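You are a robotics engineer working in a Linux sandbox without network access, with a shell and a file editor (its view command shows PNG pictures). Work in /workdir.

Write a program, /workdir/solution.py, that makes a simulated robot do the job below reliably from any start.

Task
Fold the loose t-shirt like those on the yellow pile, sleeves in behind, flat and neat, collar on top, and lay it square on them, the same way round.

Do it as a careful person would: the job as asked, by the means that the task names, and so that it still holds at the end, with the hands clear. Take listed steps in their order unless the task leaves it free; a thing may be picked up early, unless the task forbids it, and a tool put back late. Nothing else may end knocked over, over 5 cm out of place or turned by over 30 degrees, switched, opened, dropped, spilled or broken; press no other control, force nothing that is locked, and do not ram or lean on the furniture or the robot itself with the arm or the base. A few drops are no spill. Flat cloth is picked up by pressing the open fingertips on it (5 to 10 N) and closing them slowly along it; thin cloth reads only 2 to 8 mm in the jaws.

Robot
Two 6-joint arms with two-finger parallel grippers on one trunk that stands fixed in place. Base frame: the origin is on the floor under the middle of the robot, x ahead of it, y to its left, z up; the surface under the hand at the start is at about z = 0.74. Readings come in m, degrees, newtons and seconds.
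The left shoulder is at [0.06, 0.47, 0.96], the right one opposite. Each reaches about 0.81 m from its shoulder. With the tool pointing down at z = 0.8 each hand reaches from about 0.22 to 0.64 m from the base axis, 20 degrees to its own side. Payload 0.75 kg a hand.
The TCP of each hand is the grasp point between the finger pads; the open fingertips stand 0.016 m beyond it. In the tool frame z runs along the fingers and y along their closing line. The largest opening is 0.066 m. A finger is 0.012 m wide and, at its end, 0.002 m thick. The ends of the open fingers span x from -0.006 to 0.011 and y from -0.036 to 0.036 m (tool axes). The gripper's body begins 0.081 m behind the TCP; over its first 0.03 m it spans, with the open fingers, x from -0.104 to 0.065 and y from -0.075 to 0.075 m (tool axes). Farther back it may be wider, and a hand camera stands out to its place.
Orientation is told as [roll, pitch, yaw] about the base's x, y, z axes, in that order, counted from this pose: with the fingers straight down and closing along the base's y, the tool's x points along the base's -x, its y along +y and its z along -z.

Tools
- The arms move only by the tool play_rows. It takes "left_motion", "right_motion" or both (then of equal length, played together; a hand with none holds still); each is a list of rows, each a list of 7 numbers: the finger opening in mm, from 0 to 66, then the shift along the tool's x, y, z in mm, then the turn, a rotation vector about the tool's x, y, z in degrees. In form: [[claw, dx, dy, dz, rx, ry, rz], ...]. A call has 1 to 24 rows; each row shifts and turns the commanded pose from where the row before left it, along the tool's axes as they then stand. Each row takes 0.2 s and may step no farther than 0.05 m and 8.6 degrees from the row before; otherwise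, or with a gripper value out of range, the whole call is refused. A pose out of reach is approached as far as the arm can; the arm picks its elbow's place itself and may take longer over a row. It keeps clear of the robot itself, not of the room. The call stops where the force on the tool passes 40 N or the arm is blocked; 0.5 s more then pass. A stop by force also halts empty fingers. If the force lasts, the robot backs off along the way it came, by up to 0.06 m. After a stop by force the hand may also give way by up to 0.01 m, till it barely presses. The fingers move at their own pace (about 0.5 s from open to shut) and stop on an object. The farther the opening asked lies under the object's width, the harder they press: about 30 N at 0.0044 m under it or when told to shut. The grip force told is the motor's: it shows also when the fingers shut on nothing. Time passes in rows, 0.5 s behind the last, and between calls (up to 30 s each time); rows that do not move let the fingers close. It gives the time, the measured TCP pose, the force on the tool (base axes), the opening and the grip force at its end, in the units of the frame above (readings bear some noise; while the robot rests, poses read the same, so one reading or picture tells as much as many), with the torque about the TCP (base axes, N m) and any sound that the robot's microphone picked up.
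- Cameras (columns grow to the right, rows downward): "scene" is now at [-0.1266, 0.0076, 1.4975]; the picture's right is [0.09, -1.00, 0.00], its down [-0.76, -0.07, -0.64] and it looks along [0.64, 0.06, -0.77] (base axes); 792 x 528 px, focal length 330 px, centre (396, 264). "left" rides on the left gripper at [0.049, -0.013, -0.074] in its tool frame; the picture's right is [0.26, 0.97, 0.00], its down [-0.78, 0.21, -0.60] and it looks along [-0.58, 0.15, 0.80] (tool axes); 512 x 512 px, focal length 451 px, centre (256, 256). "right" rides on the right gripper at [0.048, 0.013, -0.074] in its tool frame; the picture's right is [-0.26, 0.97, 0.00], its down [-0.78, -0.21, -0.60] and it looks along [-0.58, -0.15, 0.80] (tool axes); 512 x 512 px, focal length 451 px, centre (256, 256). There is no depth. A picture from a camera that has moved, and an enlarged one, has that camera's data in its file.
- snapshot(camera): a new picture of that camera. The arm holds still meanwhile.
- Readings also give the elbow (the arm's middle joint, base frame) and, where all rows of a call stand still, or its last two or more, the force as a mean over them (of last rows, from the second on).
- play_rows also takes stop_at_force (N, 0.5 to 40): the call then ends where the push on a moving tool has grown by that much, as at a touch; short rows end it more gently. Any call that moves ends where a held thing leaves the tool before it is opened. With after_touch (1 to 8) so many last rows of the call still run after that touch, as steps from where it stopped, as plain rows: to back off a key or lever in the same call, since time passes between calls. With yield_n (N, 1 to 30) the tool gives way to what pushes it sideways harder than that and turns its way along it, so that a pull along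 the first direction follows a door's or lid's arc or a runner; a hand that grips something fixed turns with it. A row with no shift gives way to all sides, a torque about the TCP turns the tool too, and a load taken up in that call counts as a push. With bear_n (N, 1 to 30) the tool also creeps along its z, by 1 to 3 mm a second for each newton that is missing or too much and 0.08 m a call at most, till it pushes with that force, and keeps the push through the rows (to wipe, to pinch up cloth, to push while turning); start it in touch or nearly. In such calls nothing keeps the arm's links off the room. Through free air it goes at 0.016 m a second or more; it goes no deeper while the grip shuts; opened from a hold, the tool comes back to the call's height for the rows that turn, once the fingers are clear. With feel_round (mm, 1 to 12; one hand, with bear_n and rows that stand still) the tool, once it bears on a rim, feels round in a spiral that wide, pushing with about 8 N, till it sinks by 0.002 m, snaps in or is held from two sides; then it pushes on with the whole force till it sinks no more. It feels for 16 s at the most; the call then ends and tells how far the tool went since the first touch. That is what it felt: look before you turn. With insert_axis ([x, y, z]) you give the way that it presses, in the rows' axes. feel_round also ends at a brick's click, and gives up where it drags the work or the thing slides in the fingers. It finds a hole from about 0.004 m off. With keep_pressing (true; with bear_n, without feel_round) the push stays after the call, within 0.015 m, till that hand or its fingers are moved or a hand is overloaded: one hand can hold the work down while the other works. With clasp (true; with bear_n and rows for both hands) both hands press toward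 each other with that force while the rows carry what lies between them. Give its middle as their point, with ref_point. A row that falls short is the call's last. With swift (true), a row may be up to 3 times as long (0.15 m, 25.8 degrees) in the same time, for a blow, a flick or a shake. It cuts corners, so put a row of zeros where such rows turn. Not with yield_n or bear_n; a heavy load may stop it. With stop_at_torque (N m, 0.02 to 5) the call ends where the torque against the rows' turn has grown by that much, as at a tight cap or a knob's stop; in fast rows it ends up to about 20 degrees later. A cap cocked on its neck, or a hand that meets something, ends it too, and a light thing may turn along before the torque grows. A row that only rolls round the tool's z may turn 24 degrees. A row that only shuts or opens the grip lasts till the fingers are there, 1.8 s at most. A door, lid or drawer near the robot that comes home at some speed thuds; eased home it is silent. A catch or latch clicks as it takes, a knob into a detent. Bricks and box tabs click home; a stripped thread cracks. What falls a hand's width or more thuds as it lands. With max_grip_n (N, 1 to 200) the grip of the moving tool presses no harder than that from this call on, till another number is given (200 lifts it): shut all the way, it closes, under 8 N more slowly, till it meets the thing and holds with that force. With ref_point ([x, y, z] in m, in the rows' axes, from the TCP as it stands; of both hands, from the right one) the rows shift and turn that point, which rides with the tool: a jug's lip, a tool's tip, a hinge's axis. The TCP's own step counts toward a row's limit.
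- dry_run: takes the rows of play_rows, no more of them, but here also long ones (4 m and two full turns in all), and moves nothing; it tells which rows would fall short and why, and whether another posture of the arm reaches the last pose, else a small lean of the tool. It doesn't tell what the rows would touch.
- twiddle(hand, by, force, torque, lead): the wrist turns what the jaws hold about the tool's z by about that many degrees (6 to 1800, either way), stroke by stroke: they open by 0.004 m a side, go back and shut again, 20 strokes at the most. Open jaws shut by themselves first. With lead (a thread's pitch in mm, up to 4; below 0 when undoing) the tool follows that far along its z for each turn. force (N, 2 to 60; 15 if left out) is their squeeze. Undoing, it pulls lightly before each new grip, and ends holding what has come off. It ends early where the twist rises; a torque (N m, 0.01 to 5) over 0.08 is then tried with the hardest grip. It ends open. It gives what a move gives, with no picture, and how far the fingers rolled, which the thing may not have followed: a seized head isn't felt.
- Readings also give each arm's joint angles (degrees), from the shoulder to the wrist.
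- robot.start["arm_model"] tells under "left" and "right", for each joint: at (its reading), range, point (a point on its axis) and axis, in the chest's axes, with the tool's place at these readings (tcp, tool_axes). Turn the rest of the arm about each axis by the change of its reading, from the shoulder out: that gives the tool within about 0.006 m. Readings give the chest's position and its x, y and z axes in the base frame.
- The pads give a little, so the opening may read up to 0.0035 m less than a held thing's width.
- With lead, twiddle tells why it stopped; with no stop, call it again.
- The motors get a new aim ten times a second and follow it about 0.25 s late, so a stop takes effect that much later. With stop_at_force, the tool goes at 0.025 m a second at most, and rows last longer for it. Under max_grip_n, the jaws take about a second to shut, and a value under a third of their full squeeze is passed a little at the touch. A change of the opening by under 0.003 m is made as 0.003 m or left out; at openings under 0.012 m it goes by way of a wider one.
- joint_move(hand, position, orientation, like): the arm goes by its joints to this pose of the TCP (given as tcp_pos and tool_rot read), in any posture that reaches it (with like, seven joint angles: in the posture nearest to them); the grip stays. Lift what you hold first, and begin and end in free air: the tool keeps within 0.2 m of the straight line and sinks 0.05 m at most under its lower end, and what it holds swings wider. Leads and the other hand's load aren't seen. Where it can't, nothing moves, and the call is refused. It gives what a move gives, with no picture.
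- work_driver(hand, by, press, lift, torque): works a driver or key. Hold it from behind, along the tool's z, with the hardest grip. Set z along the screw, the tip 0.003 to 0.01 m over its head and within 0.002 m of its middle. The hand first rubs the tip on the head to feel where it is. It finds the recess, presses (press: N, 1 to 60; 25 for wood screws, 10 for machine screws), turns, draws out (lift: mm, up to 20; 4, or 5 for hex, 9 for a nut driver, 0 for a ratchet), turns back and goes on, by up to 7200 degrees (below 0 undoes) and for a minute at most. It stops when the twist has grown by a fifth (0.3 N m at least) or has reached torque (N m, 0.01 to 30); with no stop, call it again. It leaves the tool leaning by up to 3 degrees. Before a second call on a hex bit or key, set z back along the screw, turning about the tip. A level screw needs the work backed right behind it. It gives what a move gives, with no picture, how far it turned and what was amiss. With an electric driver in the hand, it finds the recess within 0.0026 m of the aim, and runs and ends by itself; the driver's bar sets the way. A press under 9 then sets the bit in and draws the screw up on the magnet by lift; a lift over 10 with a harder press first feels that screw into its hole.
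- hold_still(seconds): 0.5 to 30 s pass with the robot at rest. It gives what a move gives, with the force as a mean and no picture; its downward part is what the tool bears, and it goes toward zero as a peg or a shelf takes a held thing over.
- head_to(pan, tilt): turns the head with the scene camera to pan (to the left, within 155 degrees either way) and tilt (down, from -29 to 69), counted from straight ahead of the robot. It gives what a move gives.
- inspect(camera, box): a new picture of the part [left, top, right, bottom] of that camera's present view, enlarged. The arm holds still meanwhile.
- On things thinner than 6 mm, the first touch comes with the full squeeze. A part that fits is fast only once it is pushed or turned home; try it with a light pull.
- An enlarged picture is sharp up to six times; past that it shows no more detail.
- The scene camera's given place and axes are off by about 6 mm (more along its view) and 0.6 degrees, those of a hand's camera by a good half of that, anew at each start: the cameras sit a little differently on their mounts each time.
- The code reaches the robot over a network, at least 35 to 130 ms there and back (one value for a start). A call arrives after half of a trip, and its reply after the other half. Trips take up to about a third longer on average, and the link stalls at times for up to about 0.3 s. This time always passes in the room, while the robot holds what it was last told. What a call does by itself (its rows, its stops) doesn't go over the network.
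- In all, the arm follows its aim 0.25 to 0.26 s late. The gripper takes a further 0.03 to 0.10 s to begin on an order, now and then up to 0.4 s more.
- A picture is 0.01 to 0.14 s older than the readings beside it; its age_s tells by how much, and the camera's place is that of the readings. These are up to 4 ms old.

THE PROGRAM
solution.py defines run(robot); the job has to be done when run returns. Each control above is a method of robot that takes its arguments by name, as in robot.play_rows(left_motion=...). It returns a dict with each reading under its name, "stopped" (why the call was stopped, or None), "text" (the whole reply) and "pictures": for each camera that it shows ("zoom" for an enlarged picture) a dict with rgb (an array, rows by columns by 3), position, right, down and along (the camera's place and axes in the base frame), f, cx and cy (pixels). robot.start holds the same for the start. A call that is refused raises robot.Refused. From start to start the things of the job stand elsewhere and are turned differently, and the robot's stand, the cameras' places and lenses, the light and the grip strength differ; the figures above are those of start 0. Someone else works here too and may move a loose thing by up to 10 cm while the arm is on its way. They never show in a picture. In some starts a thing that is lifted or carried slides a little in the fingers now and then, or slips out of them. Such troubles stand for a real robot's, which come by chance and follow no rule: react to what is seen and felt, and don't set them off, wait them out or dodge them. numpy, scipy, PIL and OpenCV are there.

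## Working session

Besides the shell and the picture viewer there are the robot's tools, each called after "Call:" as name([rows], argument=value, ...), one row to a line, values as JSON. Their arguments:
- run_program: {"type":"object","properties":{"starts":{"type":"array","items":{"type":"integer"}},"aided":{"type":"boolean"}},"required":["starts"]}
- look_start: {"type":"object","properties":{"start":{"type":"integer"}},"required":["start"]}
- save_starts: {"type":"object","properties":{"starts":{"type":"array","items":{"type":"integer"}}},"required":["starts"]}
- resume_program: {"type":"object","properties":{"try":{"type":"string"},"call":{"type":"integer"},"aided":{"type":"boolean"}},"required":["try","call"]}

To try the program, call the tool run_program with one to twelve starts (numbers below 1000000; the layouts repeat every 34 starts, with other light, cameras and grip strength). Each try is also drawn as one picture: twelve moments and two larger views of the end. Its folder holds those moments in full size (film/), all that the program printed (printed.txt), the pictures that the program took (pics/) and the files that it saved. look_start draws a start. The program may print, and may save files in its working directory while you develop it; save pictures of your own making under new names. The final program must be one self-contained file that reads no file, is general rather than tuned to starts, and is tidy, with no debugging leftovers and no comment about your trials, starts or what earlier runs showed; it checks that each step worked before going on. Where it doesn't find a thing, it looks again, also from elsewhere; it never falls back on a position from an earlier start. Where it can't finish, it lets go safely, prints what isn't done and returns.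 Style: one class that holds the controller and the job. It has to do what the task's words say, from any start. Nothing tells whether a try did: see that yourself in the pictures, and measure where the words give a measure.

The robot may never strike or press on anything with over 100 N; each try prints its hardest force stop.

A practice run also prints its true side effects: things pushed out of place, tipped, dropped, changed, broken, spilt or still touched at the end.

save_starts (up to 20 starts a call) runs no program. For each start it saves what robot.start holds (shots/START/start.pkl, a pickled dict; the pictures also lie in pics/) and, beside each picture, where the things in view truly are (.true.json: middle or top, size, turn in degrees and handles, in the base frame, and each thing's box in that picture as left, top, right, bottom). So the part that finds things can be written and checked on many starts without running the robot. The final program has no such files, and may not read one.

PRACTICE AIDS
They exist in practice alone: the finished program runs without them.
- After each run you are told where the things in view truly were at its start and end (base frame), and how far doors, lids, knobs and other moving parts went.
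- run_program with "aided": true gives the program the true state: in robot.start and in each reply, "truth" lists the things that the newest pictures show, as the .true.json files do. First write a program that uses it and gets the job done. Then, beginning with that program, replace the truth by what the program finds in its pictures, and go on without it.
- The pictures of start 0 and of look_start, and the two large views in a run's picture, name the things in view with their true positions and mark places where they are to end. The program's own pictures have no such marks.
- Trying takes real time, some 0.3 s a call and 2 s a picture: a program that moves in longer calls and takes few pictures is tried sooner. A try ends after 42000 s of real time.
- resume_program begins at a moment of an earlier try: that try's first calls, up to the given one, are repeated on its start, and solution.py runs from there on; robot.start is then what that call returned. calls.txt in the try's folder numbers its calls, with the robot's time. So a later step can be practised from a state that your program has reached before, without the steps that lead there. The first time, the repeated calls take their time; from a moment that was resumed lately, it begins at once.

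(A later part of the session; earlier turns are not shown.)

```bash
cd /workdir/dev; cat job.py
```

```text
class Unfinished(Exception):
    """The job cannot be finished."""


class Setback(Exception):
    """A step went wrong, but may be tried again."""


@dataclass
class Bite:
    """A pinch at the cloth's edge: one finger on the cloth, the other on the table beside it."""
    edge: np.ndarray        # the point of the outline that is taken
    out: float              # heading from the cloth over that point
    yaw: float              # of the tool
    lean: int = 0           # of the tool, at the least
    depth: float = 0.030    # of the inner finger inside the edge
    width: float = 0.038    # of the opening
    top: float = 0.0        # height of the cloth's layers
    dip: float = 0.0        # of the outer finger, to get down beside them
    fine: bool = False      # whether to aim again once the fingers are down
    shift: np.ndarray = None

    @property
    def inner(self):
        return self.edge - self.depth * heading(self.out)

    @property
    def middle(self):
        return self.inner + self.width / 2 * heading(self.out)


class ShirtFolder:
    """Folds the shirt on the table and lays it on its pile.

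    Only one hand reaches the pile where it stands, so it is drawn to the middle of the table to take the
    shirt, and then put back.
    """

    PARK = {"left": (np.array([0.28, 0.49, 1.045]), tool(-30), 38),
            "right": (np.array([0.30, -0.30, 1.035]), tool(30), 38)}
    VIEWS = ((15, 50), (0, 56), (30, 45))   # of the head: pan, tilt
    HELD = 0.0008                           # the least opening with cloth in the jaws
    DIPS = (0, 2, 4, -1, 3, 6)              # added to a bite's dip after so many misses
    GRIP = (0.035, 0.046)  # dev
    TURN = 0  # dev

    def __init__(self, robot):
        self.robot = robot
        self.reading = robot.start
        self.goal = {hand: (*self.pose(hand), 1000 * min(self.gap(hand), 0.066)) for hand in HANDS}
        self.trail = []                                         # the way the held cloth has come
        self.misses = dict.fromkeys(HANDS, 0)                   # empty pinches in the present step
        self.mounts = {hand: [] for hand in HANDS}              # errors of the hand cameras' places
        self.offset = {hand: np.zeros(3) for hand in HANDS}     # from the head camera's places to the hands'
        self.window = self.pic = None                           # the head camera's picture of the table
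        self.seen = []                                          # silhouettes of the shirt and of the pile
        self.shirt = self.outline = self.yaw = None             # its measures when open, and how it lies now
        self.pile = self.size = self.home = None
        self.stacked = False

    # Arms

    def pose(self, hand):
        """The place of the fingertips' middle and the tool's axes, as read."""
        axes = Rotation.from_euler("xyz", self.reading[f"{hand}_tool_rot"], degrees=True).as_matrix() @ DOWNWARD
        return self.reading[f"{hand}_tcp_pos"] + axes @ TIP, axes

    def gap(self, hand):
        return self.reading[f"{hand}_finger_gap"]

    def move(self, stations, step=0.046):
        """Go through stations of {hand: (tip, axes, opening in mm)}; False if the robot stopped early."""
        path, last = [], self.goal
        for station in stations:
            station = {hand: (*within_reach(hand, tip, axes), gap) for hand, (tip, axes, gap) in station.items()}
            count = max(max(np.linalg.norm(tip - last[hand][0]) / step,
                            np.degrees(np.linalg.norm(twist(last[hand][1], axes))) / 8.5)
                        for hand, (tip, axes, _) in station.items())
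            for share in np.linspace(0, 1, int(count) + 2)[1:]:
                path.append({hand: (last[hand][0] + share * (tip - last[hand][0]), blend(last[hand][1], axes, share),
                                    last[hand][2] + share * (gap - last[hand][2]))
                             for hand, (tip, axes, gap) in station.items()})
            last = station
        return all(self.play(path[i:i + 24]) for i in range(0, len(path), 24))

    def play(self, path):
        motions = {}
        for hand in path[0]:
            rows = motions[f"{hand}_motion"] = []
            for tip, axes, gap in (row[hand] for row in path):
                old_tip, old_axes, _ = self.goal[hand]
                shift = old_axes.T @ (tip - axes @ TIP - old_tip) + TIP
                rows.append(np.r_[np.clip(gap, 0, 66), 1000 * shift, np.degrees(twist(old_axes, axes))].tolist())
                self.goal[hand] = tip, axes, gap
        self.reading = self.robot.play_rows(**motions)
        stopped = self.reading["stopped"] or "now the measured" in self.reading["text"]
        if stopped:
            for hand in path[0]:
                self.goal[hand] = *self.pose(hand), self.goal[hand][2]
        return not stopped

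    def park(self):
        """Lift the hands straight up, and take them out of the view."""
        for _ in range(3):
            lifted = {hand: (np.r_[tip[:2], max(tip[2], min(tip[2] + 0.06, TABLE + 0.14))], axes, gap)
                      for hand, (tip, axes, gap) in self.goal.items()}
            self.move([lifted, self.PARK])
            if all(np.linalg.norm(self.pose(hand)[0] - self.PARK[hand][0]) < 0.02 for hand in HANDS):
                return
            self.goal = {hand: (*self.pose(hand), self.goal[hand][2]) for hand in HANDS}

    # Eyes

    def face(self, pan, tilt):
        self.robot.head_to(pan=pan, tilt=tilt)
        pic = self.robot.snapshot(camera="scene")["pictures"]["scene"]
        uv = project(pic, [flat((x, y)) for x in (0.2, 0.8) for y in (-0.34, 0.62)])
        size = np.array(pic["rgb"].shape[1::-1]) - 1
        self.window = np.clip([uv.min(0), uv.max(0)], 0, size).astype(int).ravel().tolist()

    def table_picture(self):
        return self.robot.inspect(camera="scene", box=self.window)["pictures"]["zoom"]

    def hand_picture(self, hand):
        pic = dict(self.robot.snapshot(camera=hand)["pictures"][hand])
        error = mount_error(pic, *self.pose(hand), self.gap(hand)) if self.gap(hand) > 0.02 else None
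        if error is not None:
            self.mounts[hand].append(error)
        if self.mounts[hand]:
            right, down = np.median(self.mounts[hand], 0)
            pic["position"] = pic["position"] + right * pic["right"] + down * pic["down"]
        return pic

    def tell_apart(self):
        """The silhouettes of the shirt and of the pile; one of them is still where it was."""
        found = outlines(self.pic)[:2]
        if self.stacked:
            return found[:1] * 2
        if len(found) == 1 and self.seen:
            still = max(self.seen, key=lambda old: (distances(old, found[0]) < 0.005).mean())
            found = [still, *outlines(self.pic, still)[:1]]
        if len(found) < 2:
            return []
        return min(permutations(found), key=lambda pair: min(
            (np.linalg.norm(centroid(new) - centroid(old)) for new, old in zip(pair, self.seen)), default=0))

    def look(self, height=0.003):
        """Clear the view, and find the pile and the outline of the shirt, whose edge lies at this height."""
        self.park()
        for view in (None, *self.VIEWS) if self.window else self.VIEWS:
            if view:
                self.face(*view)
            self.pic = self.table_picture()
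            seen = self.tell_apart()
            if seen:
                break
        else:
            raise Unfinished("the shirt and its pile are not both in sight")
        self.seen, eye = seen, self.pic["position"]
        self.outline = eye[:2] + (seen[0] - eye[:2]) * (1 - height / (eye[2] - TABLE))
        self.pile, size = fit_box(eye, seen[1], self.size, 0.0 if self.pile is None else self.pile[2])
        self.note("pile", self.pile, size)
        if self.size is None:
            self.size = size

    def check_unmoved(self):
        """With the hands about to touch down, see that things still lie as in the last look."""
        now = border(self.table_picture(), TABLE)
        now = now[distances(now, np.vstack(self.seen)) < 0.11]
        self.note("moved", (distances(now, border(self.pic, TABLE)) > 0.01).sum(), len(now))
        if (distances(now, border(self.pic, TABLE)) > 0.01).sum() > 80:
            raise Setback("things keep being moved")

    def find_open(self, folded=0):
        """The frame of the shirt (hem's middle, toward the collar) that lies open, or with one side folded."""
        self.look()
        if self.shirt is None:
            frame, self.shirt = measure_shirt(self.outline)
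            return frame
        model = self.shirt["outline"].copy()
        if folded:
            model[:, 1] = folded * np.minimum(folded * model[:, 1], self.half_width(model[:, 0]))
        about = centroid(self.outline)
        origin = about - spin(self.yaw) @ centroid(model)
        points = origin + model[folded * model[:, 1] <= 0] @ spin(self.yaw).T
        shift, angle, gaps = register(self.outline, points[::4], about, 0.024, 30)
        self.note("track", shift, round(angle, 1), round((gaps < 0.012).mean(), 2))
        if (gaps < 0.015).mean() < 0.35:
            raise Setback("the shirt does not lie flat")
        return np.r_[(origin - about - shift) @ spin(angle) + about, self.yaw - angle]

    def find_folded(self, height, lengths):
        """The frame of the middle of the folded shirt, whose length must lie within these limits."""
        self.look(height)
        corners, yaw = fit_corners(self.outline, self.yaw)
        frame = np.r_[corners.mean(0), yaw]
        self.note("folded", frame, 1000 * local(frame, corners).ravel())
        if not lengths[0] < np.ptp(local(frame, corners)[:, 0]) / self.shirt["length"] < lengths[1]:
            raise Setback("the shirt has not taken the shape that it should")
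        return frame

    def find_strip(self):
        return self.find_folded(0.005, (0.75, 1.2))

    def find_packet(self):
        return self.find_folded(0.012, (0.35, 0.68))

    def corner(self, point, out):
        """The point of the outline near a place that stands out farthest along a heading."""
        near = self.outline[np.linalg.norm(self.outline - point[:2], axis=1) < 0.035]
        if not len(near):
            raise Setback("the shirt's edge is not where it should be")
        ahead = near @ heading(out)[:2]
        return flat(near[ahead > ahead.max() - 0.002].mean(0))

    def end_point(self, frame, v):
        """The point of the folded shirt's lower end that lies this far off its axis."""
        uv = local(frame, self.outline)
        u = uv[np.abs(uv[:, 1] - v) < 0.003, 0]
        if not len(u):
            raise Setback("the folded shirt is too narrow")
        return place(frame, u.min(), v)

    def aim(self, hand, bite, touching=False):
        """Set the bite by where the hand's own camera sees the cloth's edge; touching it, the height is known."""
        height = self.pose(hand)[0][2] - 0.003 if touching else TABLE + 0.002 + bite.top / 4
        points = border(self.hand_picture(hand), height) - bite.shift[:2]
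        points = points[np.linalg.norm(points - bite.edge[:2], axis=1) < (0.05 if touching else 0.065)]
        if len(points) < 25:
            self.note("no border", hand)
            return
        shift, angle, gaps = register(self.outline, points, bite.edge[:2], 0.028)
        self.note("aim", hand, touching, len(points), 1000 * shift, 1000 * (bite.shift[:2] + shift), round(angle, 1), round((gaps < 0.004).mean(), 2))
        if bite.lean and not touching:
            along = heading(bite.yaw)[:2]
            shift = shift - 0.5 * (shift @ along) * along
        if (gaps < 0.004).mean() > 0.6:
            bite.shift = bite.shift + np.r_[shift, 0]

    # Handling cloth

    def slide(self, frame, goal, spots, top, route):
        """Press on the cloth at spots {hand: (u, v, tool's yaw)} and take its frame to the goal.

        In a large turn, the route's points (x, y, yaw) bend the way that the spots' middle takes.
        """
        centre = np.mean([spot[:2] for spot in spots.values()], 0)
        start, end = (np.r_[place(f, *centre)[:2], f[2]] for f in (frame, goal))
        points = [start, *np.array(route if abs(goal[2] - frame[2]) > 45 else ()), end]

        def station(share, height):
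            now = curve(points, share)
            poses = {}
            for hand, (u, v, yaw) in spots.items():
                arm = np.array([u, v]) - centre
                arm *= 1 + 0.008 * min(1, 3 * share) / max(np.linalg.norm(arm), 0.01)   # keeps the cloth taut
                poses[hand] = place(now, *arm, height), tool(now[2] + yaw), 30 if len(spots) > 1 else 64
            return poses

        way = np.abs(np.diff(points, axis=0)).sum(0)
        shares = np.linspace(0, 1, int(max(np.hypot(*way[:2]) / 0.022, way[2] / 6, 3)) + 2)
        self.move([station(0, top + 0.06), station(0, top + 0.02)])
        for hand in spots:
            if not self.mounts[hand]:
                self.hand_picture(hand)
        self.check_unmoved()
        if self.move([station(0, top + 0.004), station(0, -0.008)] + [station(share, -0.008) for share in shares]
                     + [station(1, height) for height in (-0.008, top + 0.02, top + 0.06)]):
            self.yaw = goal[2]

    def bring(self, find, goal, slack, spots, top=0.0, route=()):
        """Slide the cloth until it lies within slack (x, y, yaw) of the goal, as the hands reckon places."""
        for attempt in range(4):
            frame = find()
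            self.yaw = frame[2]
            felt = frame + np.mean([self.offset[hand] for hand in spots], 0)
            self.note("bring", felt - goal)
            if (np.abs(felt - goal) < np.multiply(slack, 1 + attempt / 6)).all():
                return frame
            if attempt < 3:
                self.slide(felt, np.array(goal), spots, top, route)
        raise Setback("the shirt does not slide to where the hands can work on it")

    def shut(self, hands, press):
        """Close the fingers slowly while they bear on the cloth; False if the robot stopped early."""
        rows = [{} for _ in range(int(max(1000 * self.gap(hand) - 9 for hand in hands) / 5) + 3)]
        for hand in hands:
            (tip, axes, gap), at = self.goal[hand], self.pose(hand)[0]
            sink = press * np.interp(np.linalg.norm((at - SHOULDER[hand])[:2]), [0.45, 0.68], [0.009, 0.013])
            gaps = [*np.linspace(min(gap, max(1000 * self.gap(hand), 9)), 9, len(rows) - 1), 0]
            for row, gap in zip(rows, gaps):
                row[hand] = np.r_[tip[:2], at[2] - sink], axes, gap
        return self.play(rows)

    def pinch(self, bites):
        """Take the cloth with both hands; a hand that shuts on nothing tries once more."""
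        def over(hands, height):
            poses = {}
            for hand in hands:
                bite = bites[hand]
                tip = bite.middle + bite.shift
                dip = 1.9 + 1.6 * away(hand, tip) @ heading(bite.out) + bite.dip
< truncated lines 305-356 >
...[0])) < self.HELD and len(stations) >= commit:
                self.move(self.trail[::-1])
                self.release(self.trail[0])
                raise Setback("the cloth slips out of the fingers")

    def release(self, hands, ahead=0.0, opening=26):
        steps = ((0, 0), (0, 0), (0.4, 0.004), (0.8, 0.016), (1, 0.04), (1, 0.08))
        self.move([{hand: (tip + share * ahead + up * UP, axes, max(gap, opening))
                    for hand, (tip, axes, gap) in self.goal.items() if hand in hands} for share, up in steps])

    # Folding

    def half_width(self, u):
        """Of the folded shirt; the lower half is a little narrower, so that it stays hidden."""
        return self.shirt["half"] * (0.525 + 0.025 * np.asarray(u) / self.shirt["length"])

    def excess_width(self, frame, side):
        """How far the held fold lies outside its place, at the sleeve and at the hem; None if it is hidden."""
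        points = border(self.table_picture(), TABLE + 0.003)
        points = points[distances(points, self.outline) < 0.2]
        u, v = local(frame, points).T
        resting = points[(side * v < 0.03) & (u < 0.46)]
        if len(resting) < 40:
            return None
        shift, angle, _ = register(self.outline, resting[::2], place(frame, 0.2, 0)[:2], 0.012)
        u, v = local(np.r_[place(frame, 0.2, 0)[:2] + shift, frame[2] + angle], points).T + [[0.2], [0]]
        fold = (np.abs(side * v - 0.11) < 0.045) & (u > 0.02) & (u < 0.385)
        if fold.sum() < 40 or np.ptp(u[fold]) < 0.08:
            return None
        at = np.array([0.36, 0.02])
        self.note("rest", len(resting), 1000 * shift, round(angle, 1), fold.sum(), round(u[fold].max(), 2))
        return side * np.polyval(fit_line(u[fold], v[fold]), at) - self.half_width(at)

    def fold_side(self, frame, side):
        """Fold one side over with its sleeve. The collar lies to the left."""
        yaw, inward = frame[2], heading(frame[2] - 90 * side)
        cuff, hem = place(frame, *(self.shirt["cuff"] * [1, side])), place(frame, 0, self.shirt["half"] * side)
        bites = {"left": Bite(self.corner(cuff, yaw + 76 * side), yaw + 76 * side, yaw - 180 - 14 * side),
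                 "right": Bite(self.corner(hem, yaw + 135 * side), yaw + 135 * side, yaw + 45 * side)}
        ends = {"left": (turn(heading(yaw), 18 * side) @ tool(yaw - 180 + 14 * side), 0.035, 0.046),
                "right": (tool(yaw - 30 * side), 0.024, 0.010)}
        self.pinch(bites)
        stations = [{} for _ in range(14)]
        for hand, (axes, height, slack) in ends.items():
            u, v = local(frame, bites[hand].inner)
            start, travel = flat(self.pose(hand)[0]), 2 * (abs(v) - self.half_width(u)) - slack
            for station, share in zip(stations, np.linspace(0, 1, len(stations) + 1)[1:]):
                along = travel * (share + (1 - np.cos(np.pi * share)) / 2) / 2
                up = 0.45 * travel * np.sin(np.pi * share) + 0.003 + share * (height - 0.003)
                station[hand] = start + along * inward + up * UP, blend(self.goal[hand][1], axes, share), 0
        self.carry(stations, commit=5)
        for _ in range(5):
            excess = self.excess_width(frame, side)
            self.note("excess", None if excess is None else 1000 * excess)
            if excess is None or excess.max() < 0.003:
                break
            pulls = dict(zip(HANDS, np.clip(1.8 * excess, 0, 0.025)))
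            self.move([{hand: (tip + pulls[hand] * inward, axes, 0) for hand, (tip, axes, _) in self.goal.items()}], 0.01)
        self.release(HANDS, 0.008 * inward)
        self.look()
        widest = (side * local(frame, self.outline)[:, 1]).max()
        self.note("widest", widest)
        if widest > self.shirt["half"] + 0.02:
            raise Setback("a side of the shirt does not stay folded")

    def fold_first_side(self):
        frame = self.bring(self.find_open, (0.526, -0.19, 90), (0.016, 0.035, 6),
                           {"left": (0.33, 0.09, -92), "right": (0.11, -0.09, -2)},
                           route=[(0.48, -0.03, 40), (0.57, 0.10, 118)])
        self.fold_side(frame, 1)

    def fold_second_side(self):
        frame = self.bring(lambda: self.find_open(1), (0.34, -0.18, 90), (0.018, 0.035, 6),
                           {"left": (0.395, 0.01, -150), "right": (0.07, 0.0, -30)}, 0.008)
        self.fold_side(frame, -1)

    def fold_in_half(self):
        """Turn the shirt so that its hem is near, and lay its lower half over the sleeves."""
        frame = self.bring(self.find_strip, (0.495, 0.0, 0), (0.015, 0.03, 7),
                           {"left": (0.08, 0.0, -45), "right": (-0.152, 0.0, 90)}, 0.015, [(0.44, 0.0, 40)])
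        bites = {hand: Bite(self.end_point(frame, 0.06 * s), frame[2] + 180, frame[2] - 90 * s, 37, top=0.006, dip=0.5)
                 for hand, s in SIDE.items()}
        first = np.mean([local(frame, bite.middle)[0] for bite in bites.values()])
        collar = local(frame, self.outline)[:, 0].max()
        self.pinch(bites)
        axes = {hand: self.goal[hand][1] for hand in HANDS}

        def station(u, height):
            return {hand: (place(frame, u, 0.063 * s, height) + bites[hand].shift, axes[hand], 0)
                    for hand, s in SIDE.items()}

        def extent(height):
            """Where the cloth on the table begins and ends, along its axis."""
            u, v = local(frame, border(self.table_picture(), TABLE + height)).T
            u = u[(np.abs(v) < 0.07) & (u > first) & (u < collar + 0.02)]
            return np.percentile(u, [4, 99]) if len(u) > 30 else None

        self.carry([station(first + 0.02 * share, 0.2 * share) for share in np.linspace(0.1, 1, 10)])
        seen = extent(0.004)
        self.note("drawn", collar, seen)
        collar = collar - 0.09 if seen is None else seen[1]
        last = collar - 0.078
        path = [(last - 0.19 * (1 - np.sin(a)), 0.04 + 0.135 * np.cos(a)) for a in np.radians(np.linspace(15, 90, 11))]
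        path = [*np.linspace((first + 0.02, 0.2), path[0], 5)[1:-1], *path]
        self.carry([station(*point) for point in path], 0.034, commit=5)
        for _ in range(2):
            seen = extent(0.012)
            self.note("length", seen, None if seen is None else collar - seen[0])
            excess = 0.0 if seen is None else collar - seen[0] - 0.525 * self.shirt["length"]
            if excess < 0.003:
                break
            last += min(1.8 * excess, 0.02)
            self.move([station(last, 0.04)], 0.01)
        self.release(HANDS, 0.01 * heading(frame[2]), 30)
        self.find_packet()

    def turn_round(self):
        """Turn the folded shirt so that its fold is far, and take it to the right of the middle."""
        goal = (0.425, -0.055, 180)
        if self.TURN == 1:  # dev
            self.bring(self.find_packet, (0.45, -0.02, 90), (0.04, 0.04, 20), {"left": (0.065, 0.06, -48), "right": (-0.07, -0.06, -48)}, 0.025)  # dev
            return self.bring(self.find_packet, goal, (0.012, 0.02, 6), {"left": (0.065, -0.06, -138), "right": (-0.07, 0.06, -138)}, 0.025)  # dev
        return self.bring(self.find_packet, goal, (0.012, 0.02, 6), {"right": (-0.01, 0.0, -112)}, 0.025,
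                          [(0.40, -0.07, 0)])

    # Stacking

    def draw_pile(self, goal):
        """Press on the pile and draw it to the goal, keeping to the near side of the table."""
        start, end = (frame + self.offset["left"] for frame in (self.pile, goal))
        via = (start + end) / 2
        if abs(start[1] - end[1]) > 0.15:
            via[0] = min(via[0], min(start[0], end[0]) + 0.02)

        def station(share, height):
            at = curve([start, via, end], share)
            return {"left": (flat(at, height), tool(at[2] - via[2]), 62)}

        height = self.size[2] + 0.016
        self.move([station(0, height + 0.06), station(0, height + 0.016), station(0, height + 0.008)])
        self.check_unmoved()
        self.home = self.pile if self.home is None else self.home
        for height in np.arange(height, 0.0, -0.007):
            before = self.pose("left")[0][2]
            if not self.move([station(0, height)]) or before - self.pose("left")[0][2] < 0.003:
                break
        top = self.pose("left")[0][2] - TABLE
        self.note("top", top, height)
        shares = np.linspace(0, 1, int(max(np.linalg.norm((end - start)[:2]) / 0.022, abs(end - start)[2] / 4)) + 3)
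        self.move([station(share, top - 0.01) for share in (0, shares[1] / 3, *shares[1:], 1)]
                  + [station(1, top + height) for height in (0.03, 0.08)])

    def bring_pile(self, goal, slack):
        """Draw the pile until it stands within slack (x, y, yaw) of the goal."""
        for attempt in range(4):
            self.note("bring pile", self.pile - goal)
            if (np.abs(self.pile - goal) < np.multiply(slack, 1 + attempt / 3)).all():
                return
            if attempt < 3:
                self.draw_pile(goal)
                self.look(0.012)
        raise Setback("the pile does not slide to its place")

    def lay_on_pile(self):
        """Lift the folded shirt by its fold, and draw it, front up, over the collar end of the pile beside it."""
        frame = self.turn_round()
        before = centroid(self.outline)
        self.bring_pile(frame * [1, 1, 0] + [-0.077, 0.24, -10], (0.012, 0.02, 7))
        if np.linalg.norm(centroid(self.outline) - before) > 0.008:
            raise Setback("things keep being moved")
        pile, top = self.pile, self.size[2]
        depth, width = self.GRIP
        bites = {hand: Bite(self.end_point(frame, -0.062 * s), frame[2] - 180, frame[2] - 180 - 90 * s, 43, depth, width,
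                            top=0.022, dip=0.6) for hand, s in SIDE.items()}
        fold = np.r_[np.mean([bite.middle for bite in bites.values()], 0)[:2], frame[2] - 180]
        self.pinch(bites)
        axes = {hand: self.goal[hand][1] for hand in HANDS}

        def station(at, u, height):
            return {hand: (place(at, u, 0.065 * s, height) + bites[hand].shift, turn(UP, at[2] - fold[2]) @ axes[hand], 0)
                    for hand, s in SIDE.items()}

        self.carry([station(fold, -0.025 * share, 0.12 * share) for share in np.linspace(0.15, 1, 6)], 0.025)
        self.shot("lift")  # dev
        self.carry([station(fold, -0.025, 0.23)], 0.025)
        self.shot("hang")  # dev
        self.carry([station(pile, 0.145, 0.23)], 0.025)
        self.shot("hang")  # dev
        self.move([station(pile, 0.07, top + 0.142), station(pile, 0.03, top + 0.12)], 0.016)
        self.shot("over")  # dev
        at, u, low = pile.copy(), -0.075, top + 0.028
        self.move([station(at, -0.03, top + 0.09), station(at, u, low + 0.012)], 0.016)
        for _ in range(3):
            pic = self.table_picture()
            along, across = local(pile, border(pic, TABLE + top + 0.012)).T
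            far = along[(along > 0.05) & (along < 0.2) & (np.abs(across) < 0.07)]
            mark = find_print(pic, pile, TABLE + top + 0.03)
            miss = [-(np.median(far) if len(far) > 20 else 0.11) - u + 0.018, 0 if mark is None else -local(pile, mark)[1]]
            self.note("miss", len(far), 1000 * np.median(far), "u", 1000 * u, 1000 * np.array(miss))
            u += np.clip(miss[0] / 2, -0.03, 0)
            at[:2] = place(at, 0, np.clip(miss[1], -0.02, 0.02))[:2]
            self.move([station(at, u, low)], 0.008)
            if miss[0] > -0.012 and abs(miss[1]) < 0.008:
                break
        self.release(HANDS, -0.008 * heading(pile[2]), 36)
        self.stacked, self.size = True, self.size + [0.0, 0.0, 0.025]

    def push_pile(self, hand, length, swing, error):
        """Push the pile along an arc with the fingertips, low on its right side. Returns where it should end."""
        contact = np.clip(0.0056 * np.radians(swing) / length, -0.04, 0.04)

        def station(share, back, height):
            frame = veer(self.pile, share * length, share * swing)
            tip = place(frame, contact, -self.size[1] / 2 - 0.004 - error[0] - back, height) + self.offset[hand]
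            return {hand: (tip, tool(frame[2] + 90 - error[1], 35), 62)}

        shares = np.linspace(0, 1, int(length / 0.016) + 3)
        while hand == "right" and len(shares) > 3 and not reaches(hand, *station(shares[-1], 0, 0.006)[hand][:2]):
            shares = shares[:-1]
        self.move([station(0, 0.033, 0.2), station(0, 0.033, 0.05)])
        self.check_unmoved()
        self.move([station(0, *pose) for pose in ((0.033, 0.028), (0.031, 0.016), (0.027, 0.01), (0.016, 0.007))]
                  + [station(share, 0, 0.006) for share in shares]
                  + [station(shares[-1], *pose) for pose in ((0, 0.006), (0.028, 0.02), (0.035, 0.2))])
        return veer(self.pile, shares[-1] * length, shares[-1] * swing)

    def put_pile_back(self):
        """With the shirt on it, the pile is pushed from the side, so that the shirt is not creased."""
        if self.home is None:
            return
        self.look()
        errors = {hand: np.zeros(2) for hand in HANDS}      # by how much a push ends ahead, and turned
        for _ in range(6 * self.stacked):
            length, swing = first_arc(self.pile, self.home)
            self.note("push", self.pile - self.home, round(length, 3), round(swing, 1))
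            if length < 0.01:
                break
            begin = place(self.pile, 0, -self.size[1] / 2 - 0.03)
            hand = "left" if reaches("left", begin, tool(self.pile[2] + 90, 35)) else "right"
            self.pile = planned = self.push_pile(hand, length, swing, errors[hand])
            self.look()
            errors[hand] += np.clip([local(planned, self.pile)[1], self.pile[2] - planned[2]], [-0.02, -8], [0.02, 8])
            self.note("pushed", hand, 1000 * local(planned, self.pile), round(self.pile[2] - planned[2], 1), errors[hand])
        self.bring_pile(self.home, (0.028, 0.028, 15) if self.stacked else (0.008, 0.008, 3))

    # The job

    def insist(self, step):
        """Do a step; after a setback, begin it anew with a fresh look."""
        self.misses = dict.fromkeys(HANDS, 0)
        for attempt in range(4):
            try:
                return step()
            except Setback as setback:
                self.note("SETBACK", setback)
                if attempt == 3:
                    raise Unfinished(setback)

    def work(self):
        jobs = {"the shirt is not folded and on its pile":
                (self.fold_first_side, self.fold_second_side, self.fold_in_half, self.lay_on_pile),
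                "the pile is not back in its place": (self.put_pile_back,)}
        for failure, steps in jobs.items():
            try:
                for step in steps:
                    self.insist(step)
            except Unfinished as reason:
                print(f"Not done: {failure}, as {reason}.")
        self.park()
```

```bash
cd /workdir/dev; sed -n 298,360p job.py; cat t23.py; cat e12.py; cat devlog.py; cat ids.py
```

```text
        """Take the cloth with both hands; a hand that shuts on nothing tries once more."""
        def over(hands, height):
            poses = {}
            for hand in hands:
                bite = bites[hand]
                tip = bite.middle + bite.shift
                dip = 1.9 + 1.6 * away(hand, tip) @ heading(bite.out) + bite.dip
                dip += self.DIPS[self.misses[hand] % len(self.DIPS)]
                axes = turn(heading(bite.out + 90), dip) @ level(hand, tip, bite.yaw, bite.lean)
                if height > 0:
                    tip = tip + (height + bite.top) * UP
                else:
                    tip = tip + (height + 0.007 * np.hypot(*axes[:2, 2])) * UP - 0.005 * away(hand, tip)
                poses[hand] = tip, axes, 1000 * bite.width
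            return poses

        todo, down = list(bites), (0.008, 0, -0.008, -0.008)
        for hand in todo:
            bites[hand].shift = self.offset[hand]
        self.move([over(todo, 0.075), over(todo, 0.02)])
        self.check_unmoved()
        for hand in todo:
            self.aim(hand, bites[hand])
            self.offset[hand] = bites[hand].shift
        for press in (1, 1.2):
            self.move([over(todo, height) for height in (0.018, *down)])
            for hand in (hand for hand in todo if bites[hand].fine):
                self.aim(hand, bites[hand], touching=True)
            astray = [hand for hand in todo if bites[hand].fine and np.linalg.norm(
                (bites[hand].middle + bites[hand].shift - self.pose(hand)[0])[:2]) > 0.005]
            if astray:
                self.move([{hand: (self.goal[hand][0] + 0.035 * UP, *self.goal[hand][1:]) for hand in astray}]
                          + [over(astray, height) for height in (0.022, 0.018, *down)])
            self.shots(todo, "pressed")  # dev
            any(self.shut(todo, press) for _ in range(3))
            self.shots(todo, "pinched")  # dev
            todo = [hand for hand in todo if self.gap(hand) < self.HELD]
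            if not todo:
                self.trail = [{hand: (self.pose(hand)[0] + 0.004 * UP, self.goal[hand][1], 0) for hand in bites}]
                return
            before = {hand: bites[hand].shift for hand in todo}
            for hand in todo:
                self.misses[hand] += 1
            self.move([over(todo, 0.012), over(todo, 0.04), over(todo, 0.02)])
            for hand in todo:
                self.aim(hand, bites[hand])
            if any(np.linalg.norm(bites[hand].shift - before[hand]) > 0.015 for hand in todo):
                break
        self.release(bites)
        raise Setback("the fingers get no hold of the cloth")

    def carry(self, stations, step=0.046, commit=0):
        """Take held cloth along. If it slips out before the last commit stations, lay it back as it was."""
        while stations:
            count = len(stations)
            if not self.move(stations, step):
                count = 1 + np.argmin([np.linalg.norm(s["left"][0] - self.pose("left")[0]) for s in stations])
            self.trail, stations = self.trail + stations[:count], stations[count:]
            if min(map(self.gap, self.trail[0])) < self.HELD and len(stations) >= commit:
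                self.move(self.trail[::-1])
                self.release(self.trail[0])
                raise Setback("the cloth slips out of the fingers")

import sys; from show import *; from lib import *; from core import *
def pose(r,h):
    ax=Rotation.from_euler("xyz",r[h+"_tool_rot"],degrees=True).as_matrix()@DOWNWARD
    return r[h+'_tcp_pos']+ax@TIP,ax,r[h+'_finger_gap']
def find_tips(pic, tip, axes, gap, dbg=None):
    """How far ahead, along the way that leaned fingers point, a picture from above shows their tips; or None."""
    ahead = unit(axes[:, 2] * [1, 1, 0])
    a, b = np.meshgrid(np.arange(-0.04, 0.035, 0.001), np.arange(-0.05, 0.05, 0.001))
    uv = project(pic, tip + a[..., None] * ahead + b[..., None] * np.cross(UP, ahead)).astype(np.float32)
    r, g, b = cv2.split(cv2.remap(cv2.GaussianBlur(pic["rgb"].astype(np.float32), (0, 0), 0.8), uv[..., 0], uv[..., 1], cv2.INTER_LINEAR))
    tint = np.maximum(r, g) - np.minimum(r, b)
    low,high=np.percentile(tint,[2,50]); 
    grey = (tint < 0.22 * np.maximum(r,g)+4) & (np.maximum(r,g)<0.6*np.percentile(np.maximum(r,g),70))
    n, labels = cv2.connectedComponents(cv2.morphologyEx(grey.astype(np.uint8), cv2.MORPH_OPEN, np.ones((5, 5), np.uint8)))
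    fingers = np.isin(labels, np.setdiff1d(labels[:, 0], 0))
    if dbg is not None: dbg.append(np.dstack([r,g,b]).astype(np.uint8)); dbg.append(np.dstack([255*fingers,100*grey,100*grey]).astype(np.uint8))
    if not fingers.any() or fingers[:,-1].any(): return None
    return a[fingers].max()
if __name__=='__main__':
  ims=[];names=[]
  for run,st in (('013','H'),('013','L'),('012','H')):
    for s in starts(run):
        F=files(run,s); N=[name(f) for f in F]
        if st+'pressed_left' not in N: continue
        i=N.index(st+'pressed_left'); j=max(k for k in range(i) if N[k]==st+'hover'); d=load(F[j]); p=load(F[i]); out=[]
        for h in HANDS:
            dbg=[]; tip,ax,gap=pose(d['read'],h); e=find_tips(d['pic'],tip,ax,gap,dbg)
            if run=='013' : ims.append(cv2.resize(np.hstack([bright(dbg[0]),dbg[1]]),(300,300),interpolation=cv2.INTER_NEAREST)); names.append(f'{s}{st}{h[0]}')
            c,yaw=fit_corners(d['outline'],0); fr=np.r_[c.mean(0),yaw]; t2=pose(p['read'],h)[0]; v=local(fr,t2)[1]*SIDE[h]
            out.append(f"{h[0]} e={None if e is None else round(1000*e)} v_read={1000*v:.0f} v_true={0 if e is None else 1000*(v-e):.0f}")
        print(run,st,s,*out)
  sheet(ims,names,8,195,'a.png')
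def run(robot):
    sid = start_id(robot); job = Dev(Counter(robot))
    job.TURN = int(sid % 3 == 1)
    job.GRIP = ((0.035, 0.046), (0.028, 0.040))[sid % 2]
    job.note('start', sid, job.TURN, job.GRIP)
    try: job.work()
    except Exception: job.note(traceback.format_exc())


import pickle, sys, time, traceback
np.set_printoptions(precision=3, suppress=True, linewidth=220)
_LOG = open('log.txt', 'w')
class Dev(ShirtFolder):
    k = 0; t0 = time.time(); stage = ''
    TAGS = {'fold_first_side': 'A', 'fold_second_side': 'B', 'fold_in_half': 'H', 'lay_on_pile': 'L', 'put_pile_back': 'P'}
    def note(self, *words):
        print(*[w.round(1) if isinstance(w, np.ndarray) and w.size and np.abs(w).max() > 3 and len(w) != 3 else w for w in words], file=_LOG, flush=True)
    def insist(self, step):
        self.stage = self.TAGS.get(step.__name__, 'X'); self.note('#### step', step.__name__); return super().insist(step)
    def save(self, name, pic):
        self.k += 1
        pickle.dump({'pic': pic, 'read': {k: v for k, v in self.reading.items() if k != 'pictures'}, 'outline': self.outline, 'truth': self.robot.truth}, open(f'v{self.k:02d}_{name}.pkl', 'wb'))
    def table_picture(self, name=None):
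        name = self.stage + (name or {'look': 'look', 'check_unmoved': 'hover'}.get(sys._getframe(1).f_code.co_name, 'held'))
        pic = super().table_picture(); self.save(name, pic)
        self.note(f'== v{self.k:02d} {name} call={self.robot.n} t={self.reading["time"]:.0f} real={time.time()-self.t0:.0f}')
        if 'hover' in name: return pic
        for t in self.robot.truth or []:
            if 'loose' in t['name']: self.note('   truth', {k: v for k, v in t.items() if k not in ('box', 'name')})
        self.note('   piles', [(t['centre'], round(t['yaw'] + 90)) for t in self.robot.truth or [] if t['name'] == 'folded t-shirt'])
        return pic
    shot = table_picture
    def hand_picture(self, hand, name='above'):
        pic = super().hand_picture(hand); self.save(f'{self.stage}{name}_{hand}', pic); return pic
    def shots(self, hands, name):
        for hand in hands: self.save(f'{self.stage}{name}_{hand}', self.robot.snapshot(camera=hand)['pictures'][hand])
    def play(self, path, *a):
        want = dict(path[-1]); ok = super().play(path, *a); l = self.reading
        text = [x for x in l['text'].split('\n') if x and not x.startswith(('left_', 'right_', 'time', 'chest', 'head', 'left joints', 'right joints', 'stops so far', 'truth'))]
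        self.note(f'  #{self.robot.n} n={len(path)}', *[f"{h[0]}:{self.pose(h)[0]} e={(1000*(self.pose(h)[0]-want[h][0])).round().astype(int)} F={np.round(l[h+'_wrist_force']).astype(int)} g={1000*self.gap(h):.1f}" for h in want], text or l['stopped'] or '')
        return ok
class Counter:
    def __init__(s, robot): s._r = robot; s.n = 0; s.start = robot.start; s.Refused = robot.Refused; s.truth = None
    def __getattr__(s, name):
        def call(**kw):
            s.n += 1; r = getattr(s._r, name)(**kw); s.truth = r.get('truth'); return r
        return call
IDS={0: [0.304, 0.182, 1.07, 0.277, -0.087, 1.05], 1: [0.323, 0.146, 1.042, 0.33, -0.13, 1.038], 2: [0.321, 0.151, 1.048, 0.33, -0.129, 1.038], 3: [0.324, 0.144, 1.016, 0.282, -0.064, 1.032], 4: [0.359, 0.214, 0.993, 0.281, -0.072, 1.066], 5: [0.325, 0.142, 1.059, 0.337, -0.109, 0.993], 6: [0.374, 0.188, 1.009, 0.335, -0.114, 0.99], 7: [0.352, 0.225, 0.981, 0.398, -0.127, 0.968], 8: [0.345, 0.237, 1.027, 0.399, -0.125, 0.968], 9: [0.322, 0.148, 1.044, 0.273, -0.098, 1.063], 10: [0.361, 0.211, 1.028, 0.335, -0.116, 1.044], 11: [0.32, 0.152, 1.046, 0.338, -0.108, 1.026], 12: [0.322, 0.146, 1.027, 0.343, -0.087, 0.995], 13: [0.366, 0.202, 0.98, 0.343, -0.086, 0.996], 14: [0.368, 0.199, 0.977, 0.283, -0.06, 1.032], 15: [0.425, 0.259, 1.013, 0.281, -0.068, 1.045], 16: [0.371, 0.194, 1.028, 0.34, -0.102, 1.031], 17: [0.321, 0.15, 1.015, 0.27, -0.105, 1.061], 18: [0.395, 0.255, 0.988, 0.338, -0.105, 0.997], 19: [0.388, 0.215, 0.999, 0.338, -0.103, 0.979]}
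def start_id(robot):
    v=np.array(robot.start['left_tcp_pos']+robot.start['right_tcp_pos'])
    return min(IDS,key=lambda s:np.abs(np.array(IDS[s])-v).sum())
```

```bash
cd /workdir/dev; sed -n '/def fold_in_half/,/def push_pile/p' job10.py; cat fake3.py; cat rows.py
```

```text
    def fold_in_half(self):
        """Turn the shirt so that its collar is near, and lay its upper half over the lower one."""
        frame = self.bring(self.find_strip, (0.503, 0.0, 0), (0.015, 0.03, 4),
                           {"left": (-0.152, 0.0, -90), "right": (0.072, 0.0, 45)}, 0.015, [(0.44, 0.0, -45)])
        bites = self.shoulder_bites(frame)
        uv = local(frame, self.outline)
        hem = np.median(uv[(np.abs(uv[:, 1]) < 0.03) & (uv[:, 0] > 0), 0])
        first, inner = np.mean([local(frame, [bite.middle, bite.inner])[:, 0] for bite in bites.values()], 0)
        depth = np.mean([bite.depth for bite in bites.values()])
        self.pinch(bites)
        held = {hand: (local(frame, bite.middle)[1] + SIDE[hand] * 0.003, bite.shift, self.goal[hand][1])
                for hand, bite in bites.items()}

        def station(u, height, aside=0.0, ahead=0.0, above=0.0):
            poses = {}
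            for hand, (v, shift, axes) in held.items():
                v = SIDE[hand] * np.sqrt(v ** 2 - ahead ** 2 - above ** 2) + aside
                poses[hand] = place(frame, u + SIDE[hand] * ahead, v, height + SIDE[hand] * above) + shift, axes, 0
            return poses

        self.carry([station(first + 0.02 * share, 0.21 * share) for share in np.linspace(0.1, 1, 10)])
        for lag, sweep, power in self.FLIP:  # dev
            uv = local(frame, border(self.table_picture(), TABLE + 0.004))
            seen = uv[(np.abs(uv[:, 1]) < 0.03) & (uv[:, 0] > 0), 0]
            drawn = hem - np.median(seen) if len(seen) > 5 else 0.105
            self.note("drawn", len(seen), drawn, "hem", hem, "first", first, "FLIP", lag, sweep, power)
            last = hem - drawn - depth + 0.035
            radius = (hem - inner - 0.02) / 2
            path = []
            for share in np.linspace(0.11, 1, 12):
                a = share * np.pi / 2
                twisted = lag * np.sin(np.pi * share ** 1.5)
                path.append((last - radius * (1 - np.sin(a)) ** power, 0.032 + (0.9 * radius - 0.032) * np.cos(a),
                             -sweep * np.interp(share, [0, 0.4, 1], [0, 1, 0]), twisted * np.cos(a), -twisted * np.sin(a)))
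            path = [*np.linspace((first + 0.02, 0.21, 0, 0, 0), path[0], 6)[1:-1], *path]
            for part in (path[:9], path[9:12], path[12:]):  # dev
                self.carry([station(*point) for point in part], 0.034, commit=12)
                self.shot("flipped")  # dev
            if (lag, sweep, power) != self.FLIP[-1]:  # dev
                self.move([station(last - radius * (1 - np.sin(a)), 0.032 + (0.9 * radius - 0.032) * np.cos(a)) for a in np.radians([75, 60, 45, 30, 15])] + [station(first + 0.05, 0.2), station(first + 0.02, 0.21)])  # dev
        self.release(0.01 * heading(frame[2]), 30)
        self.find_packet()

    # Stacking

    def draw_pile(self, goal):
        """Press on the pile and draw it to the goal, keeping to the near side of the table."""
        start, end = (frame + self.offset["left"] for frame in (self.pile, goal))
        via = (start + end) / 2
        if abs(start[1] - end[1]) > 0.15:
            via[0] = min(via[0], min(start[0], end[0]) + 0.02)

        def station(share, height):
            at = curve([start, via, end], share)
            return {"left": (flat(at, height), tool(at[2] - via[2]), 62)}

        height = self.size[2] + 0.016
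        self.move([station(0, height + 0.06), station(0, height + 0.016), station(0, height + 0.008)])
        self.check_unmoved()
        self.home = self.pile if self.home is None else self.home
        for height in np.arange(height, 0.0, -0.007):
            before = self.pose("left")[0][2]
            if not self.move([station(0, height)]) or before - self.pose("left")[0][2] < 0.003:
                break
        top = self.pose("left")[0][2] - TABLE
        self.note("top", top, height)
        shares = np.linspace(0, 1, int(max(np.linalg.norm((end - start)[:2]) / 0.022, abs(end - start)[2] / 4)) + 3)
        self.move([station(share, top - 0.01) for share in (0, shares[1] / 3, *shares[1:], 1)]
                  + [station(1, top + height) for height in (0.03, 0.08)])

    def bring_pile(self, goal, slack):
        """Draw the pile until it stands within slack (x, y, yaw) of the goal."""
        for attempt in range(4):
            self.note("bring pile", self.pile - goal)
            if (np.abs(self.pile - goal) < np.multiply(slack, 1 + attempt / 3)).all():
                return
            if attempt < 3:
                self.draw_pile(goal)
                self.look(0.012)
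        raise Setback("the pile does not slide to its place")

    def lay_on_pile(self):
        """Set the pile in front of the folded shirt, and draw the shirt by its fold up over the pile's collar end."""
        frame = self.bring(self.find_packet, (0.632, 0.0, 0), (0.02, 0.035, 10), {"right": (-0.04, 0.0, 42)}, 0.025)
        before = centroid(self.outline)
        self.bring_pile(np.r_[place(frame, -0.285, 0)[:2], frame[2]], (0.014, 0.02, 5))
        if np.linalg.norm(centroid(self.outline) - before) > 0.008:
            raise Setback("things keep being moved")
        pile, top = self.pile, self.size[2]
        mark = find_print(self.pic, frame, TABLE + 0.033)
        bites = {hand: self.end_bite(frame, 0.062 * s, depth=0.035, width=0.045, top=0.022, dip=0.6)
                 for hand, s in SIDE.items()}
        first, inner = np.mean([local(frame, [bite.middle, bite.inner])[:, 0] for bite in bites.values()], 0)
        self.pinch(bites)
        held = {hand: (local(frame, bite.middle)[1] + SIDE[hand] * 0.003, bite.shift, self.goal[hand][1])
                for hand, bite in bites.items()}

        def station(at, u, height):
            return {hand: (place(at, u, v, height) + shift, turn(UP, at[2] - frame[2]) @ axes, 0)
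                    for hand, (v, shift, axes) in held.items()}

        high, low = top + 0.12, top + 0.028
        self.carry([station(frame, first, 0.02), station(frame, first - 0.004, 0.05),
                    station(frame, first - 0.008, 0.085), station(pile, 0.13, high - 0.02)], 0.018)
        at, u = pile.copy(), inner + 0.004
        self.move([station(at, 0.07, high), station(at, 0.03, high)], 0.018)
        self.shot("over")  # dev
        self.move([station(at, -0.03, 0.7 * high + 0.3 * low)], 0.018)
        self.shot("over")  # dev
        self.move([station(at, u, low + 0.01)], 0.018)
        for _ in range(3):
            seen = find_print(self.table_picture(), pile, TABLE + top + 0.03)
            miss = np.array([inner - 0.018 - u, 0.0])
            if mark is not None and seen is not None:
                miss = local(frame, mark) - local(pile, seen) - [0.004, 0]
            self.note("miss", mark, seen, 1000 * miss, "open loop", 1000 * (inner - 0.018 - u))
            u += np.clip(miss[0], -0.04, 0)
            at[:2] = place(at, 0, np.clip(miss[1], -0.025, 0.025))[:2]
            self.move([station(at, u, low)], 0.008)
            if miss[0] > -0.008 and abs(miss[1]) < 0.008:
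                break
        self.release(-0.008 * heading(pile[2]), 36)
        self.stacked, self.size = True, self.size + [0.0, 0.0, 0.025]

    def arc_home(self):
        """Length and swing of the next push: half of a double arc while the way is long, then a single one."""
        way = self.home - self.pile
        length, bearing = np.hypot(*way[:2]), np.degrees(np.arctan2(*way[1::-1])) - 90 - self.pile[2]
        if length > 0.14:
            length, swing = length / 2, 2 * bearing - way[2] / 2
        else:
            swing = np.clip(2 * bearing, way[2] - 4, way[2] + 4)
            length = way[:2] @ heading(self.pile[2] + 90 + swing / 2)[:2]
        return length, np.clip(swing, -400 * abs(length), 400 * abs(length))

    def push_pile(self, hand, length, swing, error):
"""Kinematic check with a drawn world."""
import sys, os, pickle, numpy as np, cv2
from fake import Fake
os.makedirs('/tmp/fk',exist_ok=True); os.chdir('/tmp/fk')
BODY=np.array([[0,y,z] for y in(-.075,-.04,0,.04,.075) for z in(-.081,-.11)]+[[x,y,z] for x in(-.104,-.06,.065) for y in(-.02,.02) for z in(-.081,-.11)]+[[0,0,z] for z in (0.016,-0.03,-.15,-.2)])
class F2(Fake):
    def play_rows(s,left_motion=None,right_motion=None,**k):
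        n=len(left_motion or right_motion); assert n<=24; t=s.t; best=1; plat=1; lean=0
        for i in range(n):
            r=super().play_rows(left_motion and left_motion[i:i+1],right_motion and right_motion[i:i+1],**k); s.n-=1
            B={h:BODY@s.R[h].T+s.p[h] for h in s.p}
            best=min(best,np.linalg.norm(B['left'][:,None]-B['right'][None],axis=2).min())
            lean=max(lean,*[np.degrees(np.arccos(min(1,-s.R[h][2,2]))) for h in s.R])
            for h in B:
                low=B[h][B[h][:,2]<0.87]
                if len(low): plat=min(plat,low[:,0].min())
        if lean>55: print('  lean',s.n,round(lean),s.p)
        s.t=t+0.2*n+0.7; s.n+=1; r['time']=s.t
        for h in B:
            uv=local(W_['pile'],B[h]); k=(abs(uv[:,0])<.105)&(abs(uv[:,1])<.088)&(B[h][:,2]<.741+W_['h']+.008); k[-4:-2]=False
            if k.any(): print('  pile',s.n,h,s.p[h])
        if best<0.06: print('  close',s.n,round(best,3),s.p)
        if plat<0.19: print('  platform',s.n,round(plat,3),s.p)
        return r
    def inspect(s,camera,box): return s.rep({'zoom':s.draw()})
CAM=pickle.load(open('/workdir/runs/009_start2/v01_start.pkl','rb'))['pic']
for sid in sys.argv[1:]:
    g={}; exec(compile(open('/workdir/solution.py').read(),'solution','exec'),g)
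    J=g['ShirtFolder']; place=g['place']; project=g['project']; local=g['local']; spin=g['spin']; rng=np.random.default_rng(int(sid))
    half=[(0,0),(0,.166),(.263,.166),(.254,.205),(.346,.254),(.404,.155),(.45,.052),(.434,0)]
    K=np.array(half+[(u,-v) for u,v in half[::-1]]); K=np.vstack([np.linspace(a,b,20) for a,b in zip(K,K[1:])])
    W=dict(F=np.array([.2485,.028,5.]),K=K,n=0,pile=np.array(eval(os.environ.get('HOME_POSE','[0.5,0.45,22.]'))),h=.063)
    W_=W
    def draw():
        im=np.zeros((528,792,3),np.uint8); im[:]=(70,130,100)
        if W['n']<4: cv2.fillPoly(im,[(16*project(CAM,[place(W['F'],*p,.003) for p in W['K']+[-.09*(W['n']==2 and f.st['left_finger_gap']<.01 and f.p['left'][2]>.77 and f.p['left'][1]<.2),0]])).astype(np.int32)],(200,150,40),shift=4)
        P=project(CAM,[place(W['pile'],u*.094,v*.085,z) for u in(-1,1) for v in(-1,1) for z in(0,W['h'])])
        cv2.fillPoly(im,[cv2.convexHull((16*P).astype(np.int32))],(200,150,40),shift=4)
        return dict(CAM,rgb=im)
    slide,release=J.slide,J.release
    def slide2(s,frame,goal,*a):
        slide(s,frame,goal,*a); uv=local(frame,W['F']); e=rng.normal(size=3)*[.006,.01,3]
        W['F']=np.r_[place(goal+e,*uv)[:2],W['F'][2]+goal[2]+e[2]-frame[2]]
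    def release2(s,*a):
        release(s,*a); W['n']+=1; K=W['K']=W['K'].copy()
        if W['n']==1: K[:,1]=np.minimum(K[:,1],.094)
        if W['n']==2: K[:,1]=np.maximum(K[:,1],-.094)
        if W['n']==3: K[:,0]=np.maximum(K[:,0],.22)-.09
        if W['n']==4: W['h']=.085
    dp,pp=J.draw_pile,J.push_pile
    def dp2(s,goal): dp(s,goal); W['pile']=goal+rng.normal(size=3)*[.004,.004,2]; print('  drawn',W['pile'])
    def pp2(s,hand,*a):
        r=pp(s,hand,*a); W['pile']=r+rng.normal(size=3)*[.005,.005,2]; print('  push',hand,np.round(a[:2],2),W['pile']); return r
    J.draw_pile,J.push_pile=dp2,pp2
    J.slide,J.release=slide2,release2; J.aim=lambda *a,**k:None
    f=F2(int(sid)); f.draw=draw; g['run'](f); print(sid,'time',round(f.t,1),'calls',f.n,W['pile'])
    log=open('log.txt').read() if 'Dev' in g else ''
    if 'Traceback' in log: print(log[log.index('Traceback'):])
    print(*[l for l in log.split('\n') if 'SETBACK' in l])
"""rows.py run size starts(comma) name[:index]@x,y,z,r ...  : raw crops, one row a start"""
import glob,pickle,sys,numpy as np,cv2
from show import *
from core import project
run,size=sys.argv[1],int(sys.argv[2]); ims=[];names=[]; cols=len(sys.argv[4:])
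if sys.argv[-1].isdigit(): cols=int(sys.argv.pop())
for s in sys.argv[3].split(','):
    fs=sorted(glob.glob(f'/workdir/runs/{run}_start{s}/v*.pkl'),key=lambda f:int(f.split('/')[-1][1:].split('_')[0]))
    for a in sys.argv[4:]:
        n,_,c=a.partition('@'); n,_,i=n.partition(':')
        try: f=[f for f in fs if f.endswith('_'+n+'.pkl')][int(i or 0)]
        except IndexError: ims.append(np.zeros((50,50,3),np.uint8)); names.append(''); continue
        d=pickle.load(open(f,'rb')); p=d['pic']; im=p['rgb']
        if c:
            c=[float(x) for x in c.split(',')]
            if len(c)==1: c=[t for t in d['truth'] if 'loose' in t['name']][0]['centre']+c
            u,v=project(p,c[:3]).astype(int); r=int(c[3]*p['f']/np.linalg.norm(p['position']-c[:3])); P=r+1200; im=np.pad(im,((P,P),(P,P),(0,0)))[v+P-r:v+P+r,u+P-r:u+P+r]
        ims.append(bright(im)); names.append(f"{s} {f.split('/')[-1][:-4]}")
sheet(ims,names,cols,size,'a.png')
```

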